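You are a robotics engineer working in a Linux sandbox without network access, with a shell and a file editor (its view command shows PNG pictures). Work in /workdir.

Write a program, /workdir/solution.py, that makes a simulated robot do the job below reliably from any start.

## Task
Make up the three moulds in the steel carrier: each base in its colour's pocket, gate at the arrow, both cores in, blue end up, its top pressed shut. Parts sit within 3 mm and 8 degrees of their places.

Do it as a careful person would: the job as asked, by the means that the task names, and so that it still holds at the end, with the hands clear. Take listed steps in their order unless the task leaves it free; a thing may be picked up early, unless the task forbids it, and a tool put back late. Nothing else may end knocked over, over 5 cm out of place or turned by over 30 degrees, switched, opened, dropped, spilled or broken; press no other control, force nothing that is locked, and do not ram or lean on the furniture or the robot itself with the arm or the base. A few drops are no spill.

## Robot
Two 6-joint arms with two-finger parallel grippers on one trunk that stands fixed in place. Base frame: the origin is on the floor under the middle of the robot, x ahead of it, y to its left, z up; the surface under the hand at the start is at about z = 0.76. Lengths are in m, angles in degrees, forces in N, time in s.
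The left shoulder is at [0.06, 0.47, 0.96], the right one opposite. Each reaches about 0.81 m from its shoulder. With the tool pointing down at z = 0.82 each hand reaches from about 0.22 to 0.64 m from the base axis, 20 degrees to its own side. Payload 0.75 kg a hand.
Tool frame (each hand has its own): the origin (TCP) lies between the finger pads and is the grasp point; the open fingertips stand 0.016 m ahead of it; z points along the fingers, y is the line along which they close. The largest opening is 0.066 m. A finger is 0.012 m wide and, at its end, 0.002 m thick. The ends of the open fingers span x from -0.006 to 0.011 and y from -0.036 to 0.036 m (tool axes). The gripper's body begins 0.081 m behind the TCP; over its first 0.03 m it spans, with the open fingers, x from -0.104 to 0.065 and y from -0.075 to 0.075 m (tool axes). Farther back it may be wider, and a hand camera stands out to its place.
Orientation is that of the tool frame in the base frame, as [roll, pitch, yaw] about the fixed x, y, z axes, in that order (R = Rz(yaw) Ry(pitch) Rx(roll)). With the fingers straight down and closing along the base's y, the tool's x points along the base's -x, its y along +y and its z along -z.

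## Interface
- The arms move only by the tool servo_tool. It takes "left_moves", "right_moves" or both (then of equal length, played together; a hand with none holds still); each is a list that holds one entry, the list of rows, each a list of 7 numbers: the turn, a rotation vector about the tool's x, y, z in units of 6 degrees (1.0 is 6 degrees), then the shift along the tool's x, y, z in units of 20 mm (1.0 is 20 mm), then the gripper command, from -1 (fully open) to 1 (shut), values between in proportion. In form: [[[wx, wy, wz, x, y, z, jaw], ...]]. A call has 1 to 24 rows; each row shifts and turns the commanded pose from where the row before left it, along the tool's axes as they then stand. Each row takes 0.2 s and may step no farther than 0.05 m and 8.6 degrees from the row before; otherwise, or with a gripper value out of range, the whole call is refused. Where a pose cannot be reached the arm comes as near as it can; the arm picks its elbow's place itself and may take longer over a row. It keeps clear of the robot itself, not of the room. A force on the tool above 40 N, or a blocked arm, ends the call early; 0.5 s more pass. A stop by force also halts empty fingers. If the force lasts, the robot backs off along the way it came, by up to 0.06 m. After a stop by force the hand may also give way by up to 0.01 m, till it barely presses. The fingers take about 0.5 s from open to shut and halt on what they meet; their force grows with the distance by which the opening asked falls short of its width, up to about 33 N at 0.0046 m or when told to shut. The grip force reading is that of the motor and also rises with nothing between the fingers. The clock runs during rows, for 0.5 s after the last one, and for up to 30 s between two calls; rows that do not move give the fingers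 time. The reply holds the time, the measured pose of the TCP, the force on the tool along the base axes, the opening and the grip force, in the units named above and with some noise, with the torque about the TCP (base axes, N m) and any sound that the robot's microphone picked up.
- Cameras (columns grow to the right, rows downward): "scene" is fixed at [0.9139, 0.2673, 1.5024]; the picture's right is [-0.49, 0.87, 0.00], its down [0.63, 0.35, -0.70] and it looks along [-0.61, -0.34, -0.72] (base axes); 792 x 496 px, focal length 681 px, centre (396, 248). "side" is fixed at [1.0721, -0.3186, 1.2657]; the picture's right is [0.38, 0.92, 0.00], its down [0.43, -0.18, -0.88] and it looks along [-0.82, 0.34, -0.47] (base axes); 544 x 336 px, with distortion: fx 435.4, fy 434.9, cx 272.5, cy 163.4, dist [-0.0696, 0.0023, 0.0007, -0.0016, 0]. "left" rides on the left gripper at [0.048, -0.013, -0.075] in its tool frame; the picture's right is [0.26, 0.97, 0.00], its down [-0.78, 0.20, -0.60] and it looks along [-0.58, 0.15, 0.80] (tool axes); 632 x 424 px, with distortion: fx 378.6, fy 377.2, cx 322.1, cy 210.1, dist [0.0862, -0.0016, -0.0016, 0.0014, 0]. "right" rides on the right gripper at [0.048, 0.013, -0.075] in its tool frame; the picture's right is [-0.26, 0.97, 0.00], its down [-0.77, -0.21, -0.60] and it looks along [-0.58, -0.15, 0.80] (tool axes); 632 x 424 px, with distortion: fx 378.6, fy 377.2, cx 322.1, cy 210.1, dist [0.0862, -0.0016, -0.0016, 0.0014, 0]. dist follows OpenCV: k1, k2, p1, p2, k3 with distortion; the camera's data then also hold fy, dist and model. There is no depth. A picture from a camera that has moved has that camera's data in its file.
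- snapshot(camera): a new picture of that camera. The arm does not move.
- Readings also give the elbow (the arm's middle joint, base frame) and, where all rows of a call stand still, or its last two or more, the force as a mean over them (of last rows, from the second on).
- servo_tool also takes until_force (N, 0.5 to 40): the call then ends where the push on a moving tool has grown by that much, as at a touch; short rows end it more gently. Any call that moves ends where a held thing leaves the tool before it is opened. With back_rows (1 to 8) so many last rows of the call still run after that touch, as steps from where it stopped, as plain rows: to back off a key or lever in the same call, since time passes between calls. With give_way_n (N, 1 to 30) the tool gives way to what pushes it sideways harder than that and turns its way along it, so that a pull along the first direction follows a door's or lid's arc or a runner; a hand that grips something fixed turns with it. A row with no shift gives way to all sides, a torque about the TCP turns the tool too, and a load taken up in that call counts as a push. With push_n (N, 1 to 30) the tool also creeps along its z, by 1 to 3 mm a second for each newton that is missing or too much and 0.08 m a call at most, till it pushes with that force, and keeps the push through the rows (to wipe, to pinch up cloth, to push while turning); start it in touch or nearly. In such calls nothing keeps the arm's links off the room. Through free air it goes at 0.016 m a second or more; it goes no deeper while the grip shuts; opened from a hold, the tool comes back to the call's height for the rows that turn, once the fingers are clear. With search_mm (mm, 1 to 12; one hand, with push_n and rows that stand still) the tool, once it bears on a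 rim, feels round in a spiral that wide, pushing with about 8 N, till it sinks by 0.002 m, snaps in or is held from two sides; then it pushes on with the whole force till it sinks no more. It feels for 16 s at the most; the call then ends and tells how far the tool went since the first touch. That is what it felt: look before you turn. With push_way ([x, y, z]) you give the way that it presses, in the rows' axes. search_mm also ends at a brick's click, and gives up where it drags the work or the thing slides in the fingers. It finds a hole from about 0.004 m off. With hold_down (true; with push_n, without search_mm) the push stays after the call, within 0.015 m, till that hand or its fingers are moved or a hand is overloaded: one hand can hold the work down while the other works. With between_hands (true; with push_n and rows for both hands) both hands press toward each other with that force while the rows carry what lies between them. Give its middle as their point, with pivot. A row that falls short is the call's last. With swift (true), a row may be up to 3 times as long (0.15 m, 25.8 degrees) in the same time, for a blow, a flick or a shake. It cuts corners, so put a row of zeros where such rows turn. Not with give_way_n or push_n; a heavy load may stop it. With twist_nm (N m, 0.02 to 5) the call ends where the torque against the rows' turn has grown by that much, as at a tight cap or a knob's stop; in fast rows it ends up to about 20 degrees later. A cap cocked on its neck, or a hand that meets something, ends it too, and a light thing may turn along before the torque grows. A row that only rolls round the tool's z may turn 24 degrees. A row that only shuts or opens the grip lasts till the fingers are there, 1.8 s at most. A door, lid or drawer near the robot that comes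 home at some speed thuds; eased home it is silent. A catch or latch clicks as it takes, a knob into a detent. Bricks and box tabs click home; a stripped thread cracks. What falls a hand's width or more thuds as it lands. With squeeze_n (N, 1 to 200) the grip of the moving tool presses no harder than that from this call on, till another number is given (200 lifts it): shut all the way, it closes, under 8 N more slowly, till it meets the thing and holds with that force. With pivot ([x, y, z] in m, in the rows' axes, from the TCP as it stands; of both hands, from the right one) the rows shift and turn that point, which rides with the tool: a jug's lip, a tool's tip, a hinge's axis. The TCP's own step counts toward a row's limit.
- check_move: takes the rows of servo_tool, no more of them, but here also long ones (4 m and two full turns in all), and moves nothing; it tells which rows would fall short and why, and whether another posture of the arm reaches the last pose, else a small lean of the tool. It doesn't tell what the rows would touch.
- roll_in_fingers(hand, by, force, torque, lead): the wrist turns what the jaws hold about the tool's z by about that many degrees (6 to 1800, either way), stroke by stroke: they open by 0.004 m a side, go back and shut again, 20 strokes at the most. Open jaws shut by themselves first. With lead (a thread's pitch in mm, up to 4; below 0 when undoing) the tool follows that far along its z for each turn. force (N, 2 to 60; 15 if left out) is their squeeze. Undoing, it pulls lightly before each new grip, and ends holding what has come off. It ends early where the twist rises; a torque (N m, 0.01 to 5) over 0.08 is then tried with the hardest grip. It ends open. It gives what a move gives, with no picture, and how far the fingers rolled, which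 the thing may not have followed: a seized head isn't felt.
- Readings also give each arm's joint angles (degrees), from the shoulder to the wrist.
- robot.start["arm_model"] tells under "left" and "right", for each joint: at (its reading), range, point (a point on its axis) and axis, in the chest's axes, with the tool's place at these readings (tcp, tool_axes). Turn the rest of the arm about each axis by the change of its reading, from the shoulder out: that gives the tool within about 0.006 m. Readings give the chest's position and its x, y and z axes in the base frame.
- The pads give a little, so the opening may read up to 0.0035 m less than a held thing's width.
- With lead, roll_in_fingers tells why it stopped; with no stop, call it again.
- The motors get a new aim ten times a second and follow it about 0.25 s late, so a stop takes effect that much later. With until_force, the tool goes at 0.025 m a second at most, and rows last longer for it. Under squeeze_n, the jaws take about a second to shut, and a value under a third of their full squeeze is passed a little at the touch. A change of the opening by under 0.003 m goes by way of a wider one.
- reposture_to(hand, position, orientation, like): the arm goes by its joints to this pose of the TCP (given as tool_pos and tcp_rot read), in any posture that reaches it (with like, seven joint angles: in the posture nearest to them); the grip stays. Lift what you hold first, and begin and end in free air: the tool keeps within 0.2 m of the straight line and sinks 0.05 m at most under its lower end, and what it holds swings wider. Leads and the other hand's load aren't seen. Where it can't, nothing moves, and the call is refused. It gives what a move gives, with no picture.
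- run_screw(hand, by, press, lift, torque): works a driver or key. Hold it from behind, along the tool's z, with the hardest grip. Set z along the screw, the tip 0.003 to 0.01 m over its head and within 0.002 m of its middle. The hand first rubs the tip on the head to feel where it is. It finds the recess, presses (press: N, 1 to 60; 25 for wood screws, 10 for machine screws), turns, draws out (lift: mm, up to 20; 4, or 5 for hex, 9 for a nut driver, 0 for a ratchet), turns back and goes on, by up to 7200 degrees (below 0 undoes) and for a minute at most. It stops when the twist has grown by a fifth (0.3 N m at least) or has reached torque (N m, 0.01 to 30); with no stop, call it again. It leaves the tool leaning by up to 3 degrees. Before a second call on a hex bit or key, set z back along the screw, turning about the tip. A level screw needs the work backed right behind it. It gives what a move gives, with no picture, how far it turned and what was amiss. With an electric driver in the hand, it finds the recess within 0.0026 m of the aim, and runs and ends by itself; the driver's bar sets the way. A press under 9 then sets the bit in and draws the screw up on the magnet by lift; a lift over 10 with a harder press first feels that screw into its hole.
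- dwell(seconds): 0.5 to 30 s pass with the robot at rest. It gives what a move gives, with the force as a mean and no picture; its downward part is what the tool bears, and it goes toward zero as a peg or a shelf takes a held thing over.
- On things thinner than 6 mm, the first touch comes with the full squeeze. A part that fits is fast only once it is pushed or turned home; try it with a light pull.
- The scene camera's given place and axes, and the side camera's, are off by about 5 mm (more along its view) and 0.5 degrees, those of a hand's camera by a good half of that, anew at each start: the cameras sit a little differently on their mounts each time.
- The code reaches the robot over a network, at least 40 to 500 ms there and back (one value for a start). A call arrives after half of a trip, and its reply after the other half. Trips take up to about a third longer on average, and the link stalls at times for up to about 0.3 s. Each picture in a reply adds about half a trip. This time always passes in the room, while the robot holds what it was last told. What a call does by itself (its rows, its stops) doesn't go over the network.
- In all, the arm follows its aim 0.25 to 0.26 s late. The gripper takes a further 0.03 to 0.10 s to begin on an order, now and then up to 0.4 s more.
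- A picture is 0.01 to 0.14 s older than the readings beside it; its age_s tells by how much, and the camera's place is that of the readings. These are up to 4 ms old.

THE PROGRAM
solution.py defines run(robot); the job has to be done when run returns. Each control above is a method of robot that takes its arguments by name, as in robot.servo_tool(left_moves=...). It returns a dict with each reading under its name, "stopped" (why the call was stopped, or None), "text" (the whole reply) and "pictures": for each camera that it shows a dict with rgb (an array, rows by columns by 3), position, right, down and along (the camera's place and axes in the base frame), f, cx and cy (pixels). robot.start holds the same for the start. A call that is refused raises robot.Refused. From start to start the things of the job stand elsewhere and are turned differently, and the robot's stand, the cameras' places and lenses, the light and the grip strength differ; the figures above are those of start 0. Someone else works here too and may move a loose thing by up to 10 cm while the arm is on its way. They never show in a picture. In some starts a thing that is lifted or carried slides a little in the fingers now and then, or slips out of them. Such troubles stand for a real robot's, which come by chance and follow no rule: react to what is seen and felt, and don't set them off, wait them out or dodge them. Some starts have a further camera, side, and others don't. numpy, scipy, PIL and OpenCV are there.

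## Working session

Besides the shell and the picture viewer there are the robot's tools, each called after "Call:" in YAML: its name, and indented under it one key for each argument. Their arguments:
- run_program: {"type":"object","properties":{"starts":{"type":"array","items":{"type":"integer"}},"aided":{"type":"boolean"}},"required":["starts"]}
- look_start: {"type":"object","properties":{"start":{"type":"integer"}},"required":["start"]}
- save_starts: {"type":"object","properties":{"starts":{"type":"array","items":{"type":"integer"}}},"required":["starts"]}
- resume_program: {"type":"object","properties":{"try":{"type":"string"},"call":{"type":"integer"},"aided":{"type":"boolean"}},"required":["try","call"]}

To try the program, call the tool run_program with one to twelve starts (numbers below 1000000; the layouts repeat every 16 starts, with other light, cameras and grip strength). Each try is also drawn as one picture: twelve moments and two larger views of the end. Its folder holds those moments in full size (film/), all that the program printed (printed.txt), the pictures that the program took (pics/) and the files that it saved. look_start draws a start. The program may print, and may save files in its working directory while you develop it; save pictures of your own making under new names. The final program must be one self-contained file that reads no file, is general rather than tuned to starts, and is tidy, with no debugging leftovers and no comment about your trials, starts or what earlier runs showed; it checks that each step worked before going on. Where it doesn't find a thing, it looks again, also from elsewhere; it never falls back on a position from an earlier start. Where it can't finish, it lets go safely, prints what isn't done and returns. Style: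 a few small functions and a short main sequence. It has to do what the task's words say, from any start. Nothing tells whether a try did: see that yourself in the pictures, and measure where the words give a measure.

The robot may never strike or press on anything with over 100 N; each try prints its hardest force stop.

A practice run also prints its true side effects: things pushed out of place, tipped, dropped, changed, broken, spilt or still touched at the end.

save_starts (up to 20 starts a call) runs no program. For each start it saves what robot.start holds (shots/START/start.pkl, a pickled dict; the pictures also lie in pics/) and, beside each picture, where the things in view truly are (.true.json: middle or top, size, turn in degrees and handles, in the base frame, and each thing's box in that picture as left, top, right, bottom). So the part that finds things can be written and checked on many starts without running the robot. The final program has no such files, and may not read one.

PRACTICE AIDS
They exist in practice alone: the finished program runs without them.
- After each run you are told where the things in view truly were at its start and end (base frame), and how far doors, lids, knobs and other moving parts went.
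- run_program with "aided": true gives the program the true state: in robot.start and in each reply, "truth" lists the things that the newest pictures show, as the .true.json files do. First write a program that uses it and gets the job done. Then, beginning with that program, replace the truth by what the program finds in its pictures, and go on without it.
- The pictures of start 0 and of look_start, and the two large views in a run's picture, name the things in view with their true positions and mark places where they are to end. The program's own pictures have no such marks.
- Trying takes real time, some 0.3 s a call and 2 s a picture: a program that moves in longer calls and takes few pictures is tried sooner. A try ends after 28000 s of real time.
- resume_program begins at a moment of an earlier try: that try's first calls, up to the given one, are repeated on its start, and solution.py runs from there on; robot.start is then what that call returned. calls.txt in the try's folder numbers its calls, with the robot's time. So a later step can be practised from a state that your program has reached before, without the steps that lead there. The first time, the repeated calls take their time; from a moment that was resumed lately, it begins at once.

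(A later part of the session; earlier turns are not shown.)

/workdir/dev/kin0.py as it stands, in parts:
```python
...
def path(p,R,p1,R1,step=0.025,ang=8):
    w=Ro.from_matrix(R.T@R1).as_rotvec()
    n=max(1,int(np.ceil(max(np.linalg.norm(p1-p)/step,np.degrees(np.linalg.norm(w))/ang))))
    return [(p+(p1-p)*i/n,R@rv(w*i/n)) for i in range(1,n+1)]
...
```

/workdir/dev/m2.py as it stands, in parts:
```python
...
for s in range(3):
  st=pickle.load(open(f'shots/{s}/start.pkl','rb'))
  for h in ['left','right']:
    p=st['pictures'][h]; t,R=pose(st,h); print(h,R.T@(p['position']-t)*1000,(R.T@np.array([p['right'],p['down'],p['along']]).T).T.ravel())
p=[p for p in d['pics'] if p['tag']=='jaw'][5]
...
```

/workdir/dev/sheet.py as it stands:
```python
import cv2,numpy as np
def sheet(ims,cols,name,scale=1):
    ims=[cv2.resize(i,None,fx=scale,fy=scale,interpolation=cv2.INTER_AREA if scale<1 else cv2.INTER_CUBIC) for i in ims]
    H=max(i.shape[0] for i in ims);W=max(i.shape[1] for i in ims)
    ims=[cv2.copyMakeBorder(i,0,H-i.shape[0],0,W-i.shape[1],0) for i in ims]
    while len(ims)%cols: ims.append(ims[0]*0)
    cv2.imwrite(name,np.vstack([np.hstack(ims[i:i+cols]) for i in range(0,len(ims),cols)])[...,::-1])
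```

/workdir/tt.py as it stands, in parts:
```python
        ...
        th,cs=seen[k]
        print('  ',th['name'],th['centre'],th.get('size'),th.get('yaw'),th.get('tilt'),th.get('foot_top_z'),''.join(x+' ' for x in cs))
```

View /workdir/v/z.png

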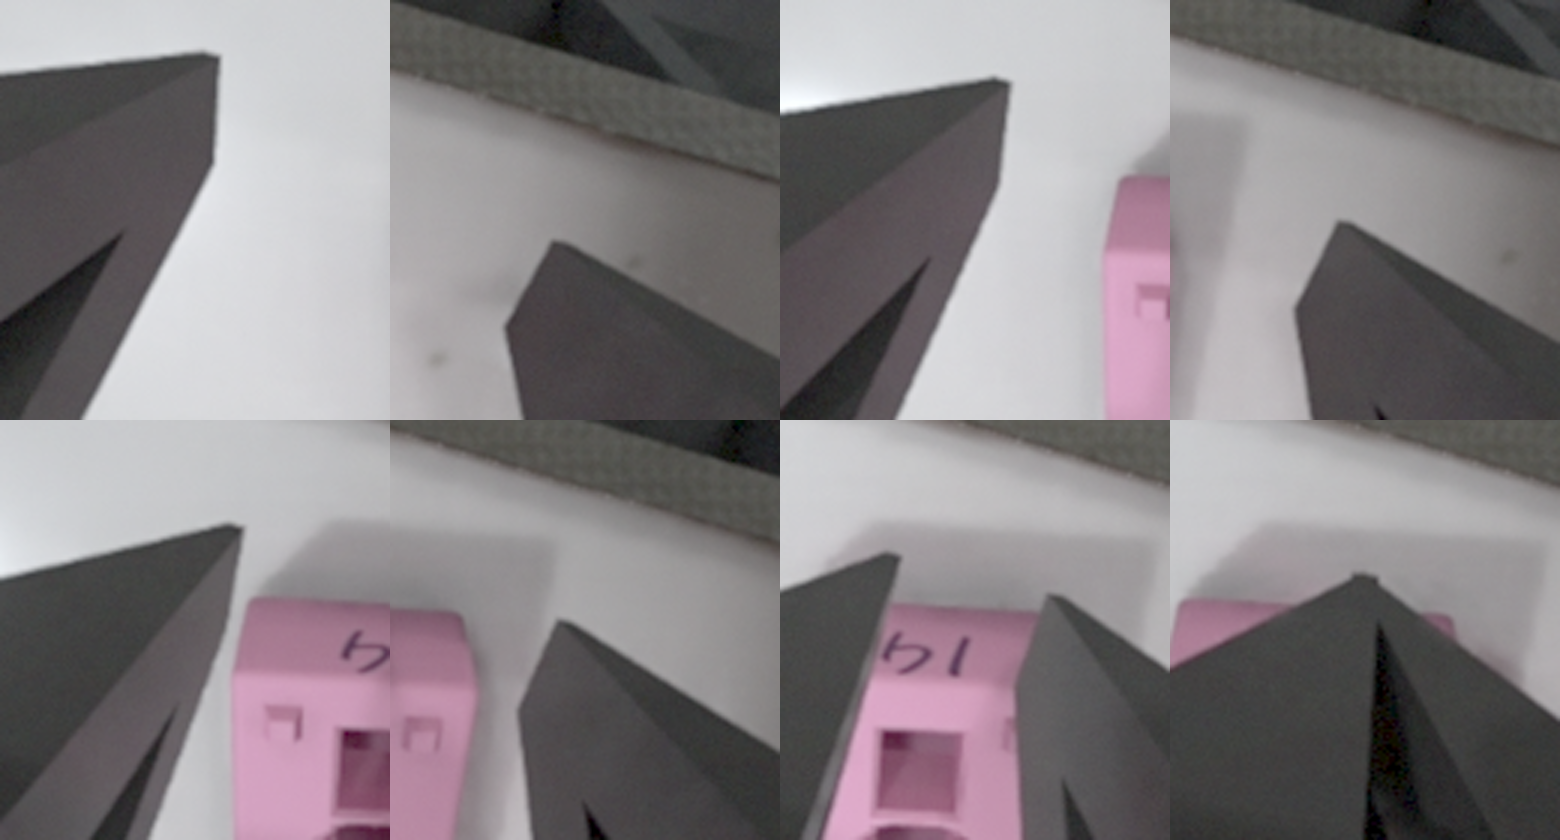

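```bash
cd /workdir; cat > dev/vis0.py <<'E'
import numpy as np, cv2
from scipy.spatial.transform import Rotation
MM=0.001
def pose(R=None,p=(0,0,0)):
    T=np.eye(4); T[:3,3]=p
    if R is not None: T[:3,:3]=R
    return T
def apply(T,X): return np.asarray(X)@T[:3,:3].T+T[:3,3]
def inv(T): return pose(T[:3,:3].T,-T[:3,:3].T@T[:3,3])
def exp(v): return pose(cv2.Rodrigues(np.asarray(v[:3],float))[0],v[3:])
def log(T): return np.r_[Rotation.from_matrix(T[:3,:3]).as_rotvec(),T[:3,3]]
def flat(x,y,z,yaw): return exp([0,0,yaw,x,y,z])
HUES={'pink':(305,350,0.19),'brown':(6,29,0.22),'purple':(250,292,0.16),'blue':(203,220,0.33),'yellow':(30,50,0.38)}
CH=list(HUES)+['core','dark','a','b','lum']
class Shot:
    def __init__(s,p):
        rgb=p['rgb'].astype(np.float32); s.h,s.w=rgb.shape[:2]; s.rgb=p['rgb']
        s.K=np.array([[p['f'],0,p['cx']],[0,p.get('fy',p['f']),p['cy']],[0,0,1.]]); s.dist=np.array(p.get('dist',np.zeros(5)),float)
        s.T=pose(Rotation.from_matrix(np.array([p['right'],p['down'],p['along']]).T).as_matrix(),p['position'])
        x=rgb[::3,::3].reshape(-1,3); v=x.mean(1)
        ok=(x.max(1)<250)&(v>0.55*np.percentile(v,90))&(np.ptp(x,axis=1)<0.25*v)
        x=cv2.GaussianBlur(rgb,(0,0),0.6)/(np.median(x[ok]/v[ok,None],0)*np.median(v[ok]))
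        a=x[...,0]-(x[...,1]+x[...,2])/2; b=0.866*(x[...,1]-x[...,2]); lum=x.mean(2)
        hue=np.degrees(np.arctan2(b,a))%360; sat=np.hypot(a,b)/(x.max(2)+0.05)
        c={k:np.clip(np.minimum(hue-lo,hi-hue)/6+.5,0,1)*np.clip((sat-t)/0.08+.5,0,1) for k,(lo,hi,t) in HUES.items()}
        c['core']=np.clip((sat-0.2)/0.08+.5,0,1)*((hue>200)|(hue<35))*(1-c['purple'])
        c.update(dark=-np.log(lum+0.05),a=a,b=b,lum=lum)
        s.c=c; s.stack=np.vstack([c[k] for k in CH]).astype(np.float32)
    def pixels(s,X):
        x,y=X[...,0]/X[...,2],X[...,1]/X[...,2]; r=np.minimum(x*x+y*y,2); k1,k2,p1,p2,k3=s.dist
        g=1+r*(k1+r*(k2+r*k3))
        return np.stack([(x*g+2*p1*x*y+p2*(r+2*x*x))*s.K[0,0]+s.K[0,2],(y*g+p1*(r+2*y*y)+2*p2*x*y)*s.K[1,1]+s.K[1,2]],-1)
    def profile(s,ch,px,n,off):
        q=px[:,None]+n[:,None]*off[None,:,None]
        u=np.clip(q[...,0],0,s.w-1); v=np.clip(q[...,1],0,s.h-1)+np.reshape(ch,(-1,1))*s.h
        return cv2.remap(s.stack,u.astype(np.float32),v.astype(np.float32),cv2.INTER_LINEAR)
    def edges(s,ch,px,n,reach):
        off=np.arange(-reach-2,reach+2.1,1.0); m=s.profile(ch,px,n,off)
        g=(m[:,:-4]+m[:,1:-3]-m[:,3:-1]-m[:,4:])/2+0.2*(m[:,1:-3]-m[:,3:-1]); dark=ch==CH.index('dark')
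        k=np.argmax(np.minimum(g,1.3)*(1-0.4*(off[2:-2]/reach)**2)+0.02*g,1); d=off[2:-2][k]; ok=g[np.arange(len(k)),k]>np.where(dark,0.35,0.55)
        off=np.arange(-2.5,2.6,0.5)
        for _ in range(2):
            q=px+n*d[:,None]
            c=np.stack([s.profile(np.full(len(k),CH.index(x)),q,n,off) for x in('a','b','lum')],-1)
            c*=np.where(dark[:,None],[0,0,1],[1,1,0])[:,None]
            ci,co=c[:,:2].mean(1),c[:,-2:].mean(1); e=ci-co
            al=np.einsum('nkc,nc->nk',c-co[:,None],e)/((e*e).sum(1)[:,None]+1e-6)
            d=d+np.clip(np.clip(al[:,1:-1],-.2,1.2).sum(1)*0.5-2.25,-1,1)
        return d,ok
def rect(hx,y0,y1,z,x=0): return np.array([[x-hx,y0,z],[x+hx,y0,z],[x+hx,y1,z],[x-hx,y1,z]],float)
def rounded(hx,hy,r,levels):
    P=[]
    for z,inset in levels:
        q=max(r-inset,0.3*r)
        for k in range(4):
            sx,sy=[(1,1),(-1,1),(-1,-1),(1,-1)][k]
            for a in np.radians(90*k+np.array([0,30,60,90])): P.append([sx*(hx-inset-q)+q*np.cos(a),sy*(hy-inset-q)+q*np.sin(a),z])
    return np.array(P)
def block(hx,hy,h,r): 
    lv=[(r*(1-np.sin(a)),r*(1-np.cos(a))) for a in np.radians([90,60,30,0])]
    return rounded(hx,hy,r,lv+[(h-z,i) for z,i in lv])
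def disc(x,y,z,r): a=np.arange(12)*np.pi/6; return np.c_[x+r*np.cos(a),y+r*np.sin(a),a*0+z]
G=dict(P=74,sw=20.2,s0=-46,s1=-40,t0=33.5,t1=46.5,tw=8.7,fw=20,f0=-32.5,f1=25.5,fz=6,
 bx=23,by=32,bh=25,br=1.8,tx=23,ty=32,th=20,tr=1.8,doty=19,dotr=4,
 cx=6,cb=9,cn=7.5,cr=1.3,ch=32,ct=28,ci=2,cblue=20,cfoot=0.8,
 Ax=5,Az=16,At=1.5,Bx=-5,Bz=16,Rx=17.5,Ry=22,Lx=-23,Ly=4.6,Ux=15,Uy=5,Ay=0)
def features(kind,colour,g=G):
    F=[]
    if kind=='carrier':
        for c,x in(('pink',-g['P']),('brown',0),('purple',g['P'])):
            F+=[(rect(g['sw'],g['s0'],g['s1'],14,x),c),(rect(g['fw'],g['f0'],g['f1'],g['fz'],x),c),(np.array([[x,g['t0'],14],[x+g['tw'],g['t1'],14],[x-g['tw'],g['t1'],14]]),'dark')]
    elif kind=='base': F=[(block(g['bx'],g['by'],g['bh'],g['br']),colour)]
    elif kind=='top': F=[(block(g['tx'],g['ty'],g['th'],g['tr']),colour),(disc(0,g['doty'],g['th'],g['dotr']),'yellow')]
    else:
        hy=g['cb'] if kind=='broad' else g['cn']; tip=[(g['ct'],0),(g['ch'],g['ci'])]
        F=[(rounded(g['cx'],hy,g['cr'],[(0,g['cfoot']),(g['cfoot'],0)]+tip),'core'),(rounded(g['cx'],hy,g['cr'],[(g['cblue'],0)]+tip),'blue')]
    return [(X*MM,c) for X,c in F]
def finger_pts(g,w,s):
    X=np.array([[g['Bx'],g['Ay'],g['Bz']],[g['Ax'],g['Ay'],g['Az']],[g['Ax'],g['At'],g['Az']],[g['Rx'],g['Ry'],-40],[g['Lx'],g['Ly'],-40],[g['Ux'],g['Uy'],-40]])*MM
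    X[:,1]=s*(X[:,1]+w/2); return X
SIZE={'carrier':(113,49,14),'base':(23,32,25),'top':(23,32,20),'broad':(6,9,32),'narrow':(6,7.5,32),'stand':(62,40,14)}
def outline(shot,V,step=4,inset=1.5):
    """V: vertices in the camera frame -> vertex pairs, shares, pixels, outward normals"""
    if V[:,2].min()<0.01: return None
    u=(V[:,:2]/V[:,2:]*shot.K[0,0]).astype(np.float32); i=cv2.convexHull(u,returnPoints=False)[:,0]; j=np.roll(i,-1)
    L=np.linalg.norm(u[j]-u[i],axis=1); cum=np.r_[0,np.cumsum(L)]
    if cum[-1]<8: return None
    t=np.arange(step/2,cum[-1],step); e=np.searchsorted(cum,t,'right')-1; f=(t-cum[e])/L[e]; i,j=i[e],j[e]
    keep=(len(V)>8)|(np.minimum(f,1-f)*L[e]>inset)
    f=f/V[j,2]/(f/V[j,2]+(1-f)/V[i,2])
    X=V[i]+(V[j]-V[i])*f[:,None]; px=shot.pixels(X); tn=shot.pixels(X+(V[j]-V[i])*1e-3)-px
    n=np.c_[tn[:,1],-tn[:,0]]/(np.linalg.norm(tn,axis=1)[:,None]+1e-12)
    keep&=(px[:,0]>3)&(px[:,0]<shot.w-4)&(px[:,1]>3)&(px[:,1]<shot.h-4)
    return i[keep],j[keep],f[keep],px[keep],n[keep]
def hidden(kind,eye,X,own=False,margin=0.0007):
    """eye and X in the occluder's frame"""
    hx,hy,h=np.array(SIZE[kind])*MM; lo=np.array([-hx-margin,-hy-margin,0]); hi=np.array([hx+margin,hy+margin,h+margin])
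    if kind=='carrier': hi[2]=h-0.0004
    d=eye-X; d=np.where(abs(d)<1e-9,1e-9,d); a=(lo-X)/d; b=(hi-X)/d
    t0=np.minimum(a,b).max(1); t1=np.maximum(a,b).min(1); hit=(t1>np.maximum(t0,0))&(t0<1)
    if kind=='carrier':
        q=X+d*((h-0.001-X[:,2])/d[:,2])[:,None]
        ins=lambda q,m:(abs((q[:,0]+0.037)%0.074-0.037)<0.0236+m)&(abs(q[:,1]+0.0035)<0.0326+m)&(abs(q[:,0])<0.1)
        hit&=~(ins(X,0.001)&ins(q,-0.0006))
    return hit
def finger_mask(shot,mount,w,grow=4):
    m=np.zeros((shot.h,shot.w),np.uint8); Ti=inv(mount)
    for s in(-1,1):
        X=finger_pts(G,w,s); Y=X.copy(); Y[3:]=X[[2,0,1]]+(X[3:]-X[[2,0,1]])*1.15
        K=np.array([[x,s*(y+w*500),z] for x,z in[(23,-43),(26,-50),(14,-42),(-20,-55)] for y in(4,26)])*MM
        for V in(Y,K):
            V=apply(Ti,V); i=cv2.convexHull((V[:,:2]/V[:,2:]).astype(np.float32),returnPoints=False)[:,0]
            P=np.concatenate([np.linspace(V[a],V[b],12) for a,b in zip(i,np.roll(i,-1))])
            cv2.fillPoly(m,[np.int32(shot.pixels(P))],1)
    return cv2.dilate(m,np.ones((2*grow+1,)*2,np.uint8))>0
def from_truth(tr):
    out=[]
    for t in tr:
        n=t['name'].split(); kind={'carrier':'carrier','base':'base','top':'top','stand':'stand'}.get(n[-1]) or (n[0] if n[-1]=='core' else None)
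        if kind and not t['tilt']: out.append(dict(kind=kind,colour=n[0],T=flat(*t['centre'][:2],t['foot_top_z'][0],np.radians(t['yaw']))))
    return out
def measure(shot,Tc,things,mask,reach,g=G):
    out=[]; Ci=inv(Tc)
    for ti,t in enumerate(things):
        if t['kind']=='stand': continue
        for fi,(V,c) in enumerate(features(t['kind'],t['colour'],g)):
            o=outline(shot,apply(Ci@t['T'],V))
            if o is None or not len(o[0]): continue
            i,j,f,px,n=o; X=V[i]+(V[j]-V[i])*f[:,None]; Xw=apply(t['T'],X); vis=~mask[np.int32(px[:,1]),np.int32(px[:,0])]
            for u in things:
                if u is not t or u['kind']=='carrier':
                    Ui=inv(u['T']); vis&=~hidden(u['kind'],apply(Ui,Tc[:3,3]),apply(Ui,Xw))
            if not vis.any(): continue
            i,j,f,px,n,X=[a[vis] for a in(i,j,f,px,n,X)]
            d,ok=shot.edges(np.full(len(i),CH.index(c)),px,n,reach); q=px+n*d[:,None]
            ok&=~mask[np.int32(np.clip(q[:,1],0,shot.h-1)),np.int32(np.clip(q[:,0],0,shot.w-1))]
            out.append(dict(t=ti,fi=fi,i=i,j=j,f=f,px=px,n=n,d=d,ok=ok,X=X))
    return out
def jac(shot,Xc,n):
    gr=np.c_[n/Xc[:,2:],-(n*Xc[:,:2]).sum(1)/Xc[:,2]**2]*shot.K[0,0]
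    return np.c_[np.cross(Xc,gr),gr]
def fit_camera(shot,Tc,things,mask,reaches=(40,25,15,8,5,3,3)):
    for reach in reaches:
        M=measure(shot,Tc,things,mask,reach)
        X=np.concatenate([apply(things[m['t']]['T'],m['X'])[m['ok']] for m in M]); n=np.concatenate([m['n'][m['ok']] for m in M]); q=np.concatenate([(m['px']+m['n']*m['d'][:,None])[m['ok']] for m in M])
        for _ in range(5):
            Xc=apply(inv(Tc),X); r=((q-shot.pixels(Xc))*n).sum(1); J=-jac(shot,Xc,n); w=1/(1+(r/(reach/4))**2)
            Tc=Tc@exp(np.linalg.solve(J.T@(J*w[:,None])+np.diag([1/.05**2]*3+[1/.005**2]*3)*reach,J.T@(w*r)))
    return Tc,M
def draw(shot,M,k=2):
    im=cv2.resize(shot.rgb,None,fx=k,fy=k,interpolation=cv2.INTER_CUBIC)
    for m in M:
        for p,n,d,ok in zip(m['px'],m['n'],m['d'],m['ok']):
            a=(p+.5)*k-.5; b=(p+n*d*3+.5)*k-.5
            if ok: cv2.line(im,tuple(np.int32(a*16)),tuple(np.int32(b*16)),(0,255,0),1,cv2.LINE_AA,4)
            else: cv2.circle(im,tuple(np.int32(a*16)),16,(255,0,0),-1,cv2.LINE_AA,4)
    return im
def nominal_mount(h):
    s=1 if h=='right' else -1
    return pose(Rotation.from_matrix(np.array([[-s*0.2565,0.9665,0],[-0.775,-s*0.2055,-0.5975],[-0.5775,-s*0.153,0.802]]).T).as_matrix(),[0.0485,s*0.0129,-0.0745])
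E
cat > dev/f1.py <<'E'
import sys;sys.path.insert(0,'/workdir/dev')
from vis0 import *
import pickle,time
from sheet import sheet
np.set_printoptions(precision=2,suppress=True,linewidth=200)
for run in ['004_start10','004_start4']:
    d=pickle.load(open(f'runs/{run}/data.pkl','rb')); things=from_truth(d['start']['truth']); ims=[]; res=[]; last={}
    if run=='004_start10': things.append(dict(kind='stand',colour='',T=flat(0.427,-0.096,0.76,np.radians(-97))))
    for k,p in enumerate(d['pics']):
        t0=time.time(); s=Shot(p); h=p['cam']; mask=finger_mask(s,nominal_mount(h),p['read'][h+'_gripper_width'])
        Tc,M=fit_camera(s,s.T@last.get(h,np.eye(4)),things,mask); last[h]=inv(s.T)@Tc
        r=np.concatenate([m['d'][m['ok']] for m in M]); N=sum(len(m['d']) for m in M)
        e=log(Tc@inv(s.T)); print(k,p['tag'],h,np.degrees(e[:3]),(Tc-s.T)[:3,3]*1000,len(r),N,'%.2f %.2f'%(np.median(abs(r)),time.time()-t0))
        im=draw(s,M); im[cv2.resize(mask.astype(np.uint8),None,fx=2,fy=2)>0,2]=120; ims.append(im); res.append(Tc)
    pickle.dump((things,res),open(f'v/{run}.pkl','wb'))
    if run=='004_start10': sheet([ims[i] for i in(19,25,33,44,47,51)],2,'v/z.png',0.65)
E
python3 dev/f1.py
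```

```text
0 fr left [-0.46  0.52  2.07] [-0.35  0.37 -1.41] 426 429 0.27 0.40
1 fr left [-0.62  0.41  2.04] [ 0.09 -0.1  -2.08] 366 367 0.25 0.40
2 fr left [-0.64  0.4   2.1 ] [ 0.14 -0.05 -1.53] 386 386 0.28 0.39
3 fr left [-0.67  0.37  2.01] [ 0.16  0.08 -2.16] 382 383 0.28 0.37
4 fr left [-0.6   0.28  2.06] [-0.12  0.01 -1.79] 393 394 0.31 0.37
5 fr left [-0.6   0.18  2.1 ] [-0.05 -0.29 -2.21] 373 374 0.25 0.36
6 fr left [-0.56  0.36  2.11] [-0.32  0.01 -2.14] 427 429 0.31 0.38
7 fr left [-0.64  0.33  2.07] [-0.19 -0.26 -1.82] 379 379 0.28 0.37
8 fr left [-0.61  0.41  2.07] [-0.2  -0.39 -1.97] 375 375 0.26 0.36
9 fr left [-0.62  0.44  2.02] [-0.13 -0.06 -1.41] 370 371 0.24 0.35
10 fr left [-0.62  0.37  2.14] [ 0.12 -0.14 -2.05] 362 362 0.28 0.37
11 fr left [-0.66  0.32  2.08] [-0.02  0.05 -1.92] 418 420 0.30 0.37
12 fr left [-0.65  0.54  1.99] [-0.41  0.24 -1.65] 356 359 0.21 0.37
13 fr left [-0.54  0.23  2.1 ] [ 0.07  0.15 -1.81] 412 414 0.30 0.37
14 fr left [-0.76  0.18  2.04] [ 0.54 -0.94 -0.78] 400 401 0.29 0.38
15 fr left [-0.68  0.22  2.13] [ 0.34 -0.2  -1.85] 480 488 0.31 0.37
16 fr left [-0.61  0.36  2.06] [-0.23 -0.   -1.85] 366 368 0.26 0.37
17 fr left [-0.6   0.29  2.08] [-0.04 -0.05 -1.94] 383 384 0.28 0.38
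18 car left [-0.52  0.29  2.09] [-0.37 -0.3  -2.16] 489 492 0.26 0.40
19 car left [-0.49  0.52  2.22] [ 0.19 -1.06 -1.33] 385 387 0.19 0.35
20 car left [-0.39  0.37  2.47] [ 0.21 -2.33 -1.43] 358 364 0.27 0.32
21 car left [-0.77  0.74  2.02] [ 0.83 -0.06 -0.54] 329 332 0.21 0.34
22 car left [-1.    0.21  1.99] [ 1.11  0.16 -2.81] 290 294 0.27 0.28
23 car left [-0.14  0.39  2.15] [-0.18 -0.92  0.04] 458 459 0.14 0.24
24 car left [-0.44  0.03  2.33] [-2.73 -0.04 -3.13] 420 428 0.30 0.41
25 car left [-0.46  0.66  2.41] [-2.51  2.4  -2.12] 531 538 0.14 0.51
26 car left [-0.37  0.5   2.36] [-1.32  4.66 -1.84] 383 394 0.14 0.44
27 car left [-0.52  0.56  2.35] [-2.36  2.88 -1.7 ] 411 422 0.17 0.43
28 car left [-0.62  0.43  2.08] [ 0.26 -0.66 -1.22] 378 380 0.23 0.38
29 car left [-0.41  0.7   2.13] [ 4.04 -1.17 -1.08] 420 421 0.16 0.39
30 car left [-0.09  0.57  2.21] [ 5.61  0.35 -2.34] 448 453 0.12 0.36
31 car left [-0.45  0.64  2.18] [ 4.44 -1.06 -0.94] 420 420 0.16 0.40
32 car left [-0.64  0.32  2.23] [ 0.23 -0.54 -1.56] 398 398 0.32 0.44
33 base left [-0.38  0.3   2.16] [ 0.57 -0.65 -1.65] 416 417 0.28 0.42
34 base left [0.16 0.18 1.98] [-0.24 -0.54 -0.1 ] 350 350 0.33 0.35
35 base left [-0.53  0.49  2.47] [-2.15  2.2  -2.55] 345 345 0.38 0.35
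36 base left [-0.5   0.23  2.45] [-0.87  6.34 -2.83] 365 371 0.45 0.36
37 base left [-0.43  0.17  2.4 ] [-0.57 -1.93 -2.58] 327 329 0.21 0.34
38 base left [ 0.26 -0.5   1.97] [-2.57 -2.43 -0.31] 269 269 0.16 0.33
39 base left [-0.22  0.02  2.67] [-3.78  0.33 -2.98] 367 386 0.28 0.37
40 base left [-0.37 -0.06  2.6 ] [-1.74  5.27 -2.77] 279 280 0.26 0.31
41 jaw left [-0.36  0.06  2.31] [-0.98 -1.26 -3.02] 252 264 0.13 0.35
42 jaw left [-0.33 -0.02  2.33] [-0.86 -1.39 -3.52] 230 242 0.22 0.34
43 jaw left [-0.24 -0.16  2.38] [-0.82 -1.88 -4.46] 131 137 0.16 0.33
44 jaw left [ 0.71 -0.15  2.89] [-0.6  -6.29 -4.68] 66 68 0.15 0.31
45 jaw left [ 1.09 -0.27  3.19] [-2.11 -7.08 -2.52] 86 99 0.33 0.32
46 jaw left [-0.31  0.14  2.34] [-0.54 -1.43 -2.66] 310 321 0.16 0.35
47 core right [ 2.63  1.71 -4.03] [-2.45 -2.65  8.61] 262 275 0.65 0.38
48 core right [ 2.11  1.46 -4.8 ] [-2.72 -4.54  5.28] 410 429 0.45 0.47
49 core right [ 2.36  0.95 -4.32] [-1.99 -5.02  4.55] 539 570 0.36 0.47
50 core right [ 3.22  1.51 -3.22] [-3.73 -4.93  8.53] 341 347 0.68 0.30
51 core right [ 2.58  1.87 -4.03] [-1.54 -7.    6.28] 302 310 0.59 0.31
52 core right [ 2.86  1.12 -3.64] [-1.01 -6.45  4.15] 405 430 0.45 0.32
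53 core right [ 1.73  1.57 -4.21] [-2.2   0.43  8.72] 273 282 0.23 0.22
54 core right [ 2.06  0.96 -4.74] [-1.14 -6.91  5.09] 311 322 0.44 0.24
55 core right [ 2.4   0.31 -4.42] [-1.62 -6.22  4.08] 370 380 0.36 0.24
0 fr left [ 0.43 -2.04 -3.64] [-6.55  5.13 -2.71] 342 342 0.35 0.24
1 fr left [ 0.44 -1.61 -3.7 ] [-6.01  4.22 -2.13] 297 300 0.34 0.26
2 fr left [ 0.41 -1.6  -3.69] [-5.79  4.16 -2.02] 288 290 0.32 0.31
3 fr left [ 0.47 -1.5  -3.75] [-6.13  4.28 -1.96] 297 298 0.29 0.30
4 fr left [ 0.39 -1.74 -3.75] [-6.64  4.61 -2.32] 299 303 0.35 0.23
5 fr left [ 0.45 -1.64 -3.75] [-5.95  4.38 -2.26] 304 304 0.37 0.25
6 fr left [ 0.38 -1.91 -3.76] [-6.56  4.97 -3.22] 345 348 0.35 0.27
7 fr left [ 0.42 -1.57 -3.72] [-5.8   4.56 -2.19] 298 299 0.35 0.21
8 fr left [ 0.44 -1.55 -3.76] [-5.6   4.26 -2.26] 302 303 0.33 0.30
9 fr left [ 0.49 -1.5  -3.64] [-5.83  4.   -1.98] 296 298 0.29 0.30
10 fr left [ 0.5  -1.51 -3.67] [-5.44  4.04 -2.24] 285 289 0.32 0.30
11 fr left [ 0.38 -1.86 -3.75] [-6.75  4.65 -3.02] 338 339 0.34 0.24
12 fr left [ 0.75 -1.46 -3.63] [-5.1   3.26 -2.34] 303 303 0.26 0.25
13 fr left [ 0.37 -1.85 -3.75] [-6.51  4.52 -2.73] 328 330 0.35 0.23
14 fr left [ 0.42 -1.73 -3.7 ] [-6.2   4.31 -2.54] 313 313 0.36 0.29
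15 fr left [ 0.43 -1.92 -3.79] [-6.68  4.52 -3.41] 373 373 0.30 0.38
16 fr left [ 0.41 -1.66 -3.74] [-5.96  4.57 -2.33] 296 298 0.35 0.32
17 fr left [ 0.46 -1.62 -3.75] [-5.87  4.53 -2.19] 304 305 0.35 0.32
18 car left [ 0.42 -1.99 -3.67] [-7.35  4.69 -3.71] 423 426 0.26 0.36
19 car left [ 0.86 -1.48 -3.71] [-5.1   2.83 -2.9 ] 313 316 0.14 0.29
20 car left [ 0.85 -1.33 -3.78] [-5.15  2.92 -2.38] 311 312 0.24 0.28
21 car left [ 1.26 -1.74 -3.3 ] [-5.14  0.74 -4.02] 266 268 0.19 0.29
22 car left [ 1.7  -0.71 -3.62] [-6.32 -0.   -0.73] 233 249 0.34 0.30
23 car left [-0.06 -1.02 -3.01] [-3.54  2.93 -0.88] 383 384 0.19 0.31
24 car left [ 0.99 -1.81 -3.79] [-0.74  3.87 -2.67] 457 463 0.30 0.34
25 car left [ 1.33 -1.31 -3.73] [5.4  0.32 0.89] 549 550 0.26 0.39
26 car left [ 1.26 -1.65 -3.7 ] [ 5.44 -3.8   2.09] 388 388 0.27 0.33
27 car left [ 1.21 -1.39 -3.78] [4.63 0.95 0.12] 308 319 0.14 0.32
28 car left [ 0.83 -1.5  -3.68] [-5.04  2.83 -3.21] 292 292 0.15 0.29
29 car left [ 0.68 -0.98 -3.39] [-5.97 -2.13 -1.47] 364 364 0.12 0.29
30 car left [ 0.65 -0.63 -3.34] [-3.75 -6.31 -1.7 ] 388 388 0.17 0.26
31 car left [ 0.68 -0.97 -3.39] [-5.96 -2.12 -1.81] 361 361 0.12 0.29
32 car left [ 0.38 -1.68 -3.74] [-6.14  4.35 -2.41] 302 304 0.34 0.32
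33 base left [ 0.43 -1.74 -3.9 ] [-6.59  3.94 -3.56] 426 444 0.34 0.37
34 base left [-0.12 -2.48 -3.3 ] [-9.25  3.31 -3.26] 219 222 0.20 0.30
35 base left [ 0.33 -2.44 -3.91] [-1.27  5.04 -3.78] 400 405 0.34 0.39
36 base left [ 0.32 -2.12 -3.91] [ 1.83 -0.7  -0.03] 333 334 0.16 0.36
37 base left [ 0.55 -1.52 -4.13] [-6.34  4.27 -2.86] 320 337 0.35 0.39
38 base left [ 0.9  -1.02 -3.25] [-5.58  1.49 -2.68] 152 153 0.16 0.28
39 base left [ 0.73 -2.12 -3.9 ] [-0.7   4.57 -2.8 ] 323 353 0.29 0.40
40 base left [ 0.67 -1.65 -4.2 ] [ 3.16 -1.38  0.84] 309 311 0.25 0.36
41 jaw left [ 0.44 -1.69 -4.05] [-6.36  4.54 -3.84] 267 288 0.27 0.42
42 jaw left [ 0.41 -1.7  -4.07] [-6.34  4.87 -3.86] 248 266 0.24 0.39
43 jaw left [ 0.42 -1.77 -4.11] [-6.34  4.81 -4.47] 180 198 0.18 0.38
44 jaw left [ 0.26 -1.81 -4.21] [-6.36  5.62 -4.69] 110 137 0.19 0.41
45 jaw left [ 1.08 -1.55 -3.71] [-6.29  2.14 -3.32] 101 138 0.13 0.36
46 jaw left [ 0.42 -1.7  -4.01] [-6.18  4.66 -4.17] 303 325 0.31 0.42
47 core right [ 1.62 -1.25 -4.66] [ 0.73 10.58 -2.71] 155 168 0.36 0.33
48 core right [ 1.99 -2.26 -3.86] [-6.01 11.4  -1.25] 278 293 0.24 0.41
49 core right [ 1.28 -3.33 -3.79] [-9.83  7.9  -4.1 ] 363 370 0.48 0.48
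50 core right [-10.05   7.01  -1.83] [19.55 32.05 12.24] 143 333 1.25 0.42
51 core right [ 2.88 -1.83 -3.21] [-7.26 12.72 -2.48] 420 434 0.65 0.46
52 core right [ 1.64 -3.4  -4.06] [-12.27   9.45  -5.21] 404 449 0.55 0.51
53 core right [ 0.92 -2.71 -3.93] [-3.91 13.82 -5.38] 259 282 0.24 0.38
54 core right [ 2.91 -1.62 -3.28] [-8.1  13.77 -1.45] 434 476 0.39 0.54
55 core right [ 1.6  -3.26 -3.78] [-11.27   9.73  -4.56] 473 515 0.31 0.49
```

View /workdir/v/z.png

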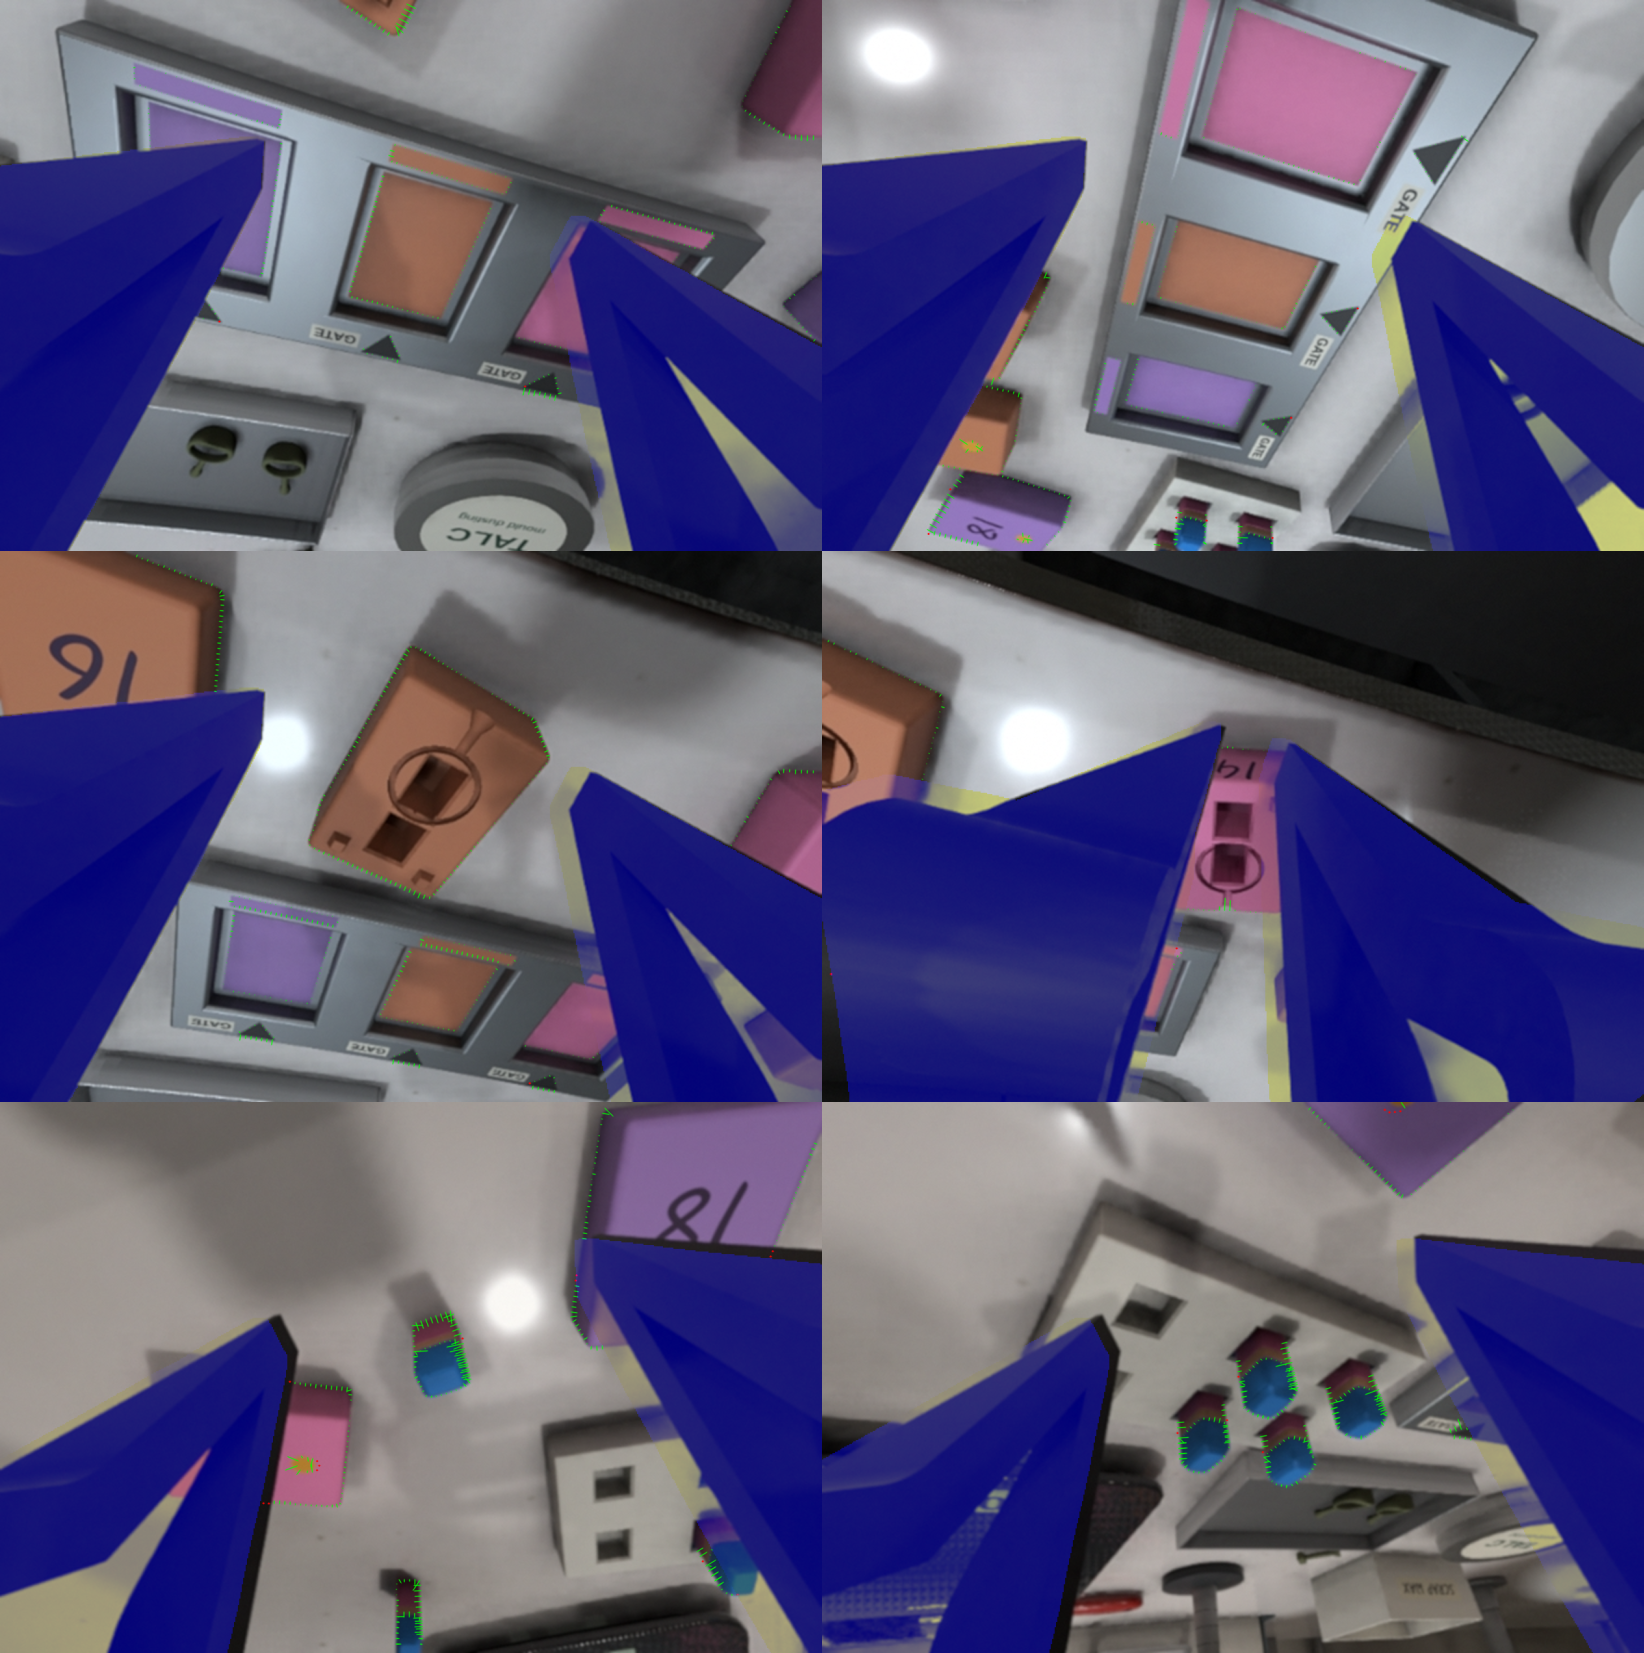

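```bash
cd /workdir; cat > dev/ba.py <<'E'
import sys;sys.path.insert(0,'/workdir/dev')
from vis0 import *
import pickle,time
np.set_printoptions(precision=2,suppress=True,linewidth=200)
keys='P sw s0 s1 t0 t1 tw fw f0 f1 fz bx by bh br tx ty th tr doty dotr cx cb cn cr ch ct ci cblue cfoot'.split()
g=dict(G); data=[]
for run in ['004_start10','004_start4']:
    d=pickle.load(open(f'runs/{run}/data.pkl','rb')); things,cams=pickle.load(open(f'v/{run}.pkl','rb'))
    if run=='004_start4': cams[50]=Shot(d['pics'][50]).T@inv(Shot(d['pics'][47]).T)@cams[47]
    sh=[Shot(p) for p in d['pics']]
    for s in sh: s.c=None
    data.append(dict(run=run,things=things,T0=[t['T'].copy() for t in things],cams=cams,shots=sh,masks=[finger_mask(s,nominal_mount(p['cam']),p['read'][p['cam']+'_gripper_width'],14) for s,p in zip(sh,d['pics'])]))
    del d
for it,reach in enumerate([8,5,4,3,3,3]):
    n=len(keys)+sum(6*len(D['cams'])+3*len(D['things']) for D in data); H=np.zeros((n,n)); b=np.zeros(n); o=len(keys); R=[]
    FE={}
    def fe(t):
        k=(t['kind'],t['colour'])
        if k not in FE: FE[k]=(features(*k,g),[features(*k,{**g,q:g[q]+0.01}) for q in keys])
        return FE[k]
    for D in data:
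        D['o']=o; ot=o+6*len(D['cams'])
        for ci,(s,Tc,mask) in enumerate(zip(D['shots'],D['cams'],D['masks'])):
            for m in measure(s,Tc,D['things'],mask,reach,g):
                ok=m['ok']; t=D['things'][m['t']]
                if not ok.any(): continue
                A=inv(Tc)@t['T']; X=m['X'][ok]; J=jac(s,apply(A,X),m['n'][ok]); gr=J[:,3:]@A[:3,:3]
                Jt=np.c_[np.cross(X,gr)[:,2],gr[:,:2]]; F,dF=fe(t); i,j,f=m['i'][ok],m['j'][ok],m['f'][ok][:,None]
                Js=np.stack([(((q[m['fi']][0]-F[m['fi']][0])[i]*(1-f)+(q[m['fi']][0]-F[m['fi']][0])[j]*f)*gr).sum(1)/0.01 for q in dF],1)
                J=np.c_[Js,-J,Jt]; ix=np.r_[:len(keys),o+6*ci:o+6*ci+6,ot+3*m['t']:ot+3*m['t']+3]; r=m['d'][ok]; w=1/(1+(r/(reach/6))**2)/0.3**2*(0.3 if ci<18 else 1)
                H[np.ix_(ix,ix)]+=J.T@(J*w[:,None]); b[ix]+=J.T@(w*r); R.append((t['kind'],m['fi']%3,r))
            H[o+6*ci:o+6*ci+6,o+6*ci:o+6*ci+6]+=np.diag([1/.05**2]*3+[1/.01**2]*3)
        for k,t in enumerate(D['things']):
            w=np.array([1/.005**2,1/.0003**2,1/.0003**2])*10; ix=np.r_[ot+3*k:ot+3*k+3]; H[ix,ix]+=w; b[ix]+=w*log(inv(t['T'])@D['T0'][k])[2:5]
        o=ot+3*len(D['things'])
    for k,q in enumerate(keys):
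        w=1e6 if q=='P' else 1; H[k,k]+=w; b[k]+=w*(G[q]-g[q])
    x=np.linalg.solve(H,b)
    for k,q in enumerate(keys): g[q]+=x[k]
    for D in data:
        o=D['o']
        for c in range(len(D['cams'])): D['cams'][c]=D['cams'][c]@exp(x[o:o+6]); o+=6
        for t in D['things']: t['T']=t['T']@exp([0,0,*x[o:o+3],0]); o+=3
    st={}
    for k,fi,r in R: st.setdefault((k,fi),[]).append(r)
    print(it,{k:round(float(np.median(abs(np.concatenate(v)))),2) for k,v in st.items()})
print({q:round(float(g[q]),2) for q in keys})
for D in data:
    pickle.dump((D['things'],D['cams']),open(f'v/{D["run"]}b.pkl','wb'))
    print(np.array([log(inv(T)@t['T'])[2:5]*[57.3,1000,1000] for T,t in zip(D['T0'],D['things'])]).T)
E
python3 dev/ba.py
```

```text
0 {('carrier', 1): 0.2, ('carrier', 2): 0.36, ('carrier', 0): 0.28, ('base', 0): 0.26, ('top', 0): 0.26, ('top', 1): 2.15, ('broad', 0): 0.71, ('broad', 1): 0.62, ('narrow', 0): 0.92, ('narrow', 1): 0.69}
1 {('carrier', 1): 0.09, ('carrier', 2): 0.18, ('carrier', 0): 0.15, ('base', 0): 0.09, ('top', 0): 0.12, ('top', 1): 0.71, ('broad', 0): 0.29, ('broad', 1): 0.23, ('narrow', 0): 0.29, ('narrow', 1): 0.24}
2 {('carrier', 1): 0.09, ('carrier', 2): 0.18, ('carrier', 0): 0.14, ('base', 0): 0.08, ('top', 0): 0.11, ('top', 1): 0.33, ('broad', 0): 0.25, ('broad', 1): 0.18, ('narrow', 0): 0.25, ('narrow', 1): 0.2}
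3 {('carrier', 1): 0.08, ('carrier', 2): 0.18, ('carrier', 0): 0.14, ('base', 0): 0.08, ('top', 0): 0.1, ('top', 1): 0.24, ('broad', 0): 0.23, ('broad', 1): 0.18, ('narrow', 0): 0.24, ('narrow', 1): 0.19}
4 {('carrier', 1): 0.08, ('carrier', 2): 0.17, ('carrier', 0): 0.14, ('base', 0): 0.08, ('top', 0): 0.1, ('top', 1): 0.23, ('broad', 0): 0.23, ('broad', 1): 0.18, ('narrow', 0): 0.24, ('narrow', 1): 0.19}
5 {('carrier', 1): 0.08, ('carrier', 2): 0.17, ('carrier', 0): 0.14, ('base', 0): 0.08, ('top', 0): 0.1, ('top', 1): 0.23, ('broad', 0): 0.24, ('broad', 1): 0.18, ('narrow', 0): 0.24, ('narrow', 1): 0.19}
{'P': 74.0, 'sw': 19.99, 's0': -46.56, 's1': -40.63, 't0': 32.66, 't1': 45.99, 'tw': 9.03, 'fw': 19.91, 'f0': -33.09, 'f1': 24.78, 'fz': 5.97, 'bx': 22.87, 'by': 31.88, 'bh': 26.0, 'br': 2.15, 'tx': 22.93, 'ty': 31.9, 'th': 19.93, 'tr': 2.18, 'doty': 16.93, 'dotr': 4.18, 'cx': 5.74, 'cb': 8.99, 'cn': 7.3, 'cr': 2.2, 'ch': 31.96, 'ct': 28.87, 'ci': 2.03, 'cblue': 19.08, 'cfoot': 1.79}
[[-0.11  0.07  0.09 -0.   -0.51  0.06  0.    0.3   0.18 -0.05 -0.34  0.23  0.25  0.  ]
 [-0.32 -0.04 -0.14  0.08 -0.36 -0.32 -0.08 -0.11  0.29 -0.25 -0.11  0.11 -0.08  0.  ]
 [ 0.22  0.17 -0.07 -0.02  0.24  0.03  0.27  0.04  0.34 -0.16 -0.08 -0.27  0.05  0.  ]]
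[[-0.08 -0.34  0.04 -0.09 -0.11 -0.06 -0.03  0.21  0.04 -0.18 -0.15  0.08  0.24  0.  ]
 [-0.3   0.25  0.25  0.34  0.3   0.01  0.17 -0.17 -0.04 -0.14  0.19 -0.15  0.13  0.  ]
 [-0.26  0.21 -0.25 -0.34 -0.15  0.05 -0.28 -0.09  0.56  0.42 -0.11  0.08  0.51  0.  ]]
```

```bash
cd /workdir; cat > dev/fing.py <<'E'
import sys;sys.path.insert(0,'/workdir/dev')
from vis0 import *
import pickle,time
from sheet import sheet
np.set_printoptions(precision=2,suppress=True,linewidth=200)
keys='Ax Az At Bx Bz Rx Ry Lx Ly Ux Uy Ay'.split(); g=dict(G); items=[]
for s in range(16):
    st=pickle.load(open(f'shots/{s}/start.pkl','rb'))
    for h in('left','right'): items.append(((s,h),Shot(st['pictures'][h]),st[h+'_gripper_width']))
for s in(4,10):
    d=pickle.load(open(f'runs/004_start{s}/data.pkl','rb'))
    for p in d['pics'][41:45]: items.append(((s,'left'),Shot(p),p['read']['left_gripper_width']))
ids=sorted({i[0] for i in items}); mount={i:nominal_mount(i[1]) for i in ids}
for it,reach in enumerate([25,20,12,8,5,3,3,3,3]):
    n=len(keys)+6*len(ids); H=np.zeros((n,n)); b=np.zeros(n); R=[]; ims=[]
    for id,s,w in items:
        o=len(keys)+6*ids.index(id); A=inv(mount[id]); M=[]
        for sg in(-1,1):
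            V=finger_pts(g,w,sg); i,j,f,px,nn=outline(s,apply(A,V)); X=V[i]+(V[j]-V[i])*f[:,None]
            d,ok=s.edges(np.full(len(i),CH.index('dark')),px,nn,reach); ok&=X[:,2]>-0.022
            M.append(dict(px=px,n=nn,d=d,ok=ok))
            i,j,f,X,nn,r=i[ok],j[ok],f[ok][:,None],X[ok],nn[ok],d[ok]
            J=jac(s,apply(A,X),nn); gr=J[:,3:]@A[:3,:3]
            dV=[(finger_pts({**g,q:g[q]+.01},w,sg)-V)/.01 for q in keys]
            Js=np.stack([((v[i]*(1-f)+v[j]*f)*gr).sum(1) for v in dV],1)*(it>1)
            J=np.c_[Js,-J]; ix=np.r_[:len(keys),o:o+6]; wt=1/(1+(r/(reach/4))**2)/0.5**2*(5 if w<0.06 else 1)
            H[np.ix_(ix,ix)]+=J.T@(J*wt[:,None]); b[ix]+=J.T@(wt*r); R.append(r)
        if it==8: ims.append(draw(s,M))
    for k,id in enumerate(ids):
        ix=np.r_[len(keys)+6*k:len(keys)+6*k+6]; w=np.array([1/.005**2]*3+[1/.002**2]*3)*4; H[ix,ix]+=w; b[ix]+=w*log(inv(mount[id])@nominal_mount(id[1]))
    for k,q in enumerate(keys): H[k,k]+=.3; b[k]+=.3*(G[q]-g[q])
    x=np.linalg.solve(H,b)
    for k,q in enumerate(keys): g[q]+=x[k]
    for k,id in enumerate(ids): mount[id]=mount[id]@exp(x[len(keys)+6*k:len(keys)+6*k+6])
    print(it,np.median(abs(np.concatenate(R))),end='; ')
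print({q:round(float(g[q]),2) for q in keys})
E=np.array([log(inv(nominal_mount(i[1]))@mount[i])*([57.3]*3+[1000]*3) for i in ids])
for h in(0,1): print(E[h::2].mean(0),E[h::2].std(0))
pickle.dump(mount,open('v/mounts.pkl','wb'))
sheet([ims[i][100:700] for i in(0,1,33,39)],2,'v/z.png',0.6)
E
python3 dev/fing.py
```

```text
0 8.497440695762634; 1 0.7634395360946655; 2 0.2476041316986084; 3 0.21407127380371094; 4 0.12117636203765869; 5 0.1047402024269104; 6 0.10134410858154297; 7 0.10244321823120117; 8 0.10087728500366211; {'Ax': 8.08, 'Az': 16.52, 'At': 1.67, 'Bx': -1.83, 'Bz': 16.35, 'Rx': 19.4, 'Ry': 26.59, 'Lx': -22.07, 'Ly': 5.58, 'Ux': 15.07, 'Uy': 4.95, 'Ay': -0.02}
[-0.08  0.1   0.12 -0.41 -0.17  0.02] [0.16 0.19 0.37 1.48 1.91 3.15]
[ 0.04  0.02 -0.05  0.35  0.23 -0.14] [0.12 0.25 0.31 1.53 2.02 3.62]
```

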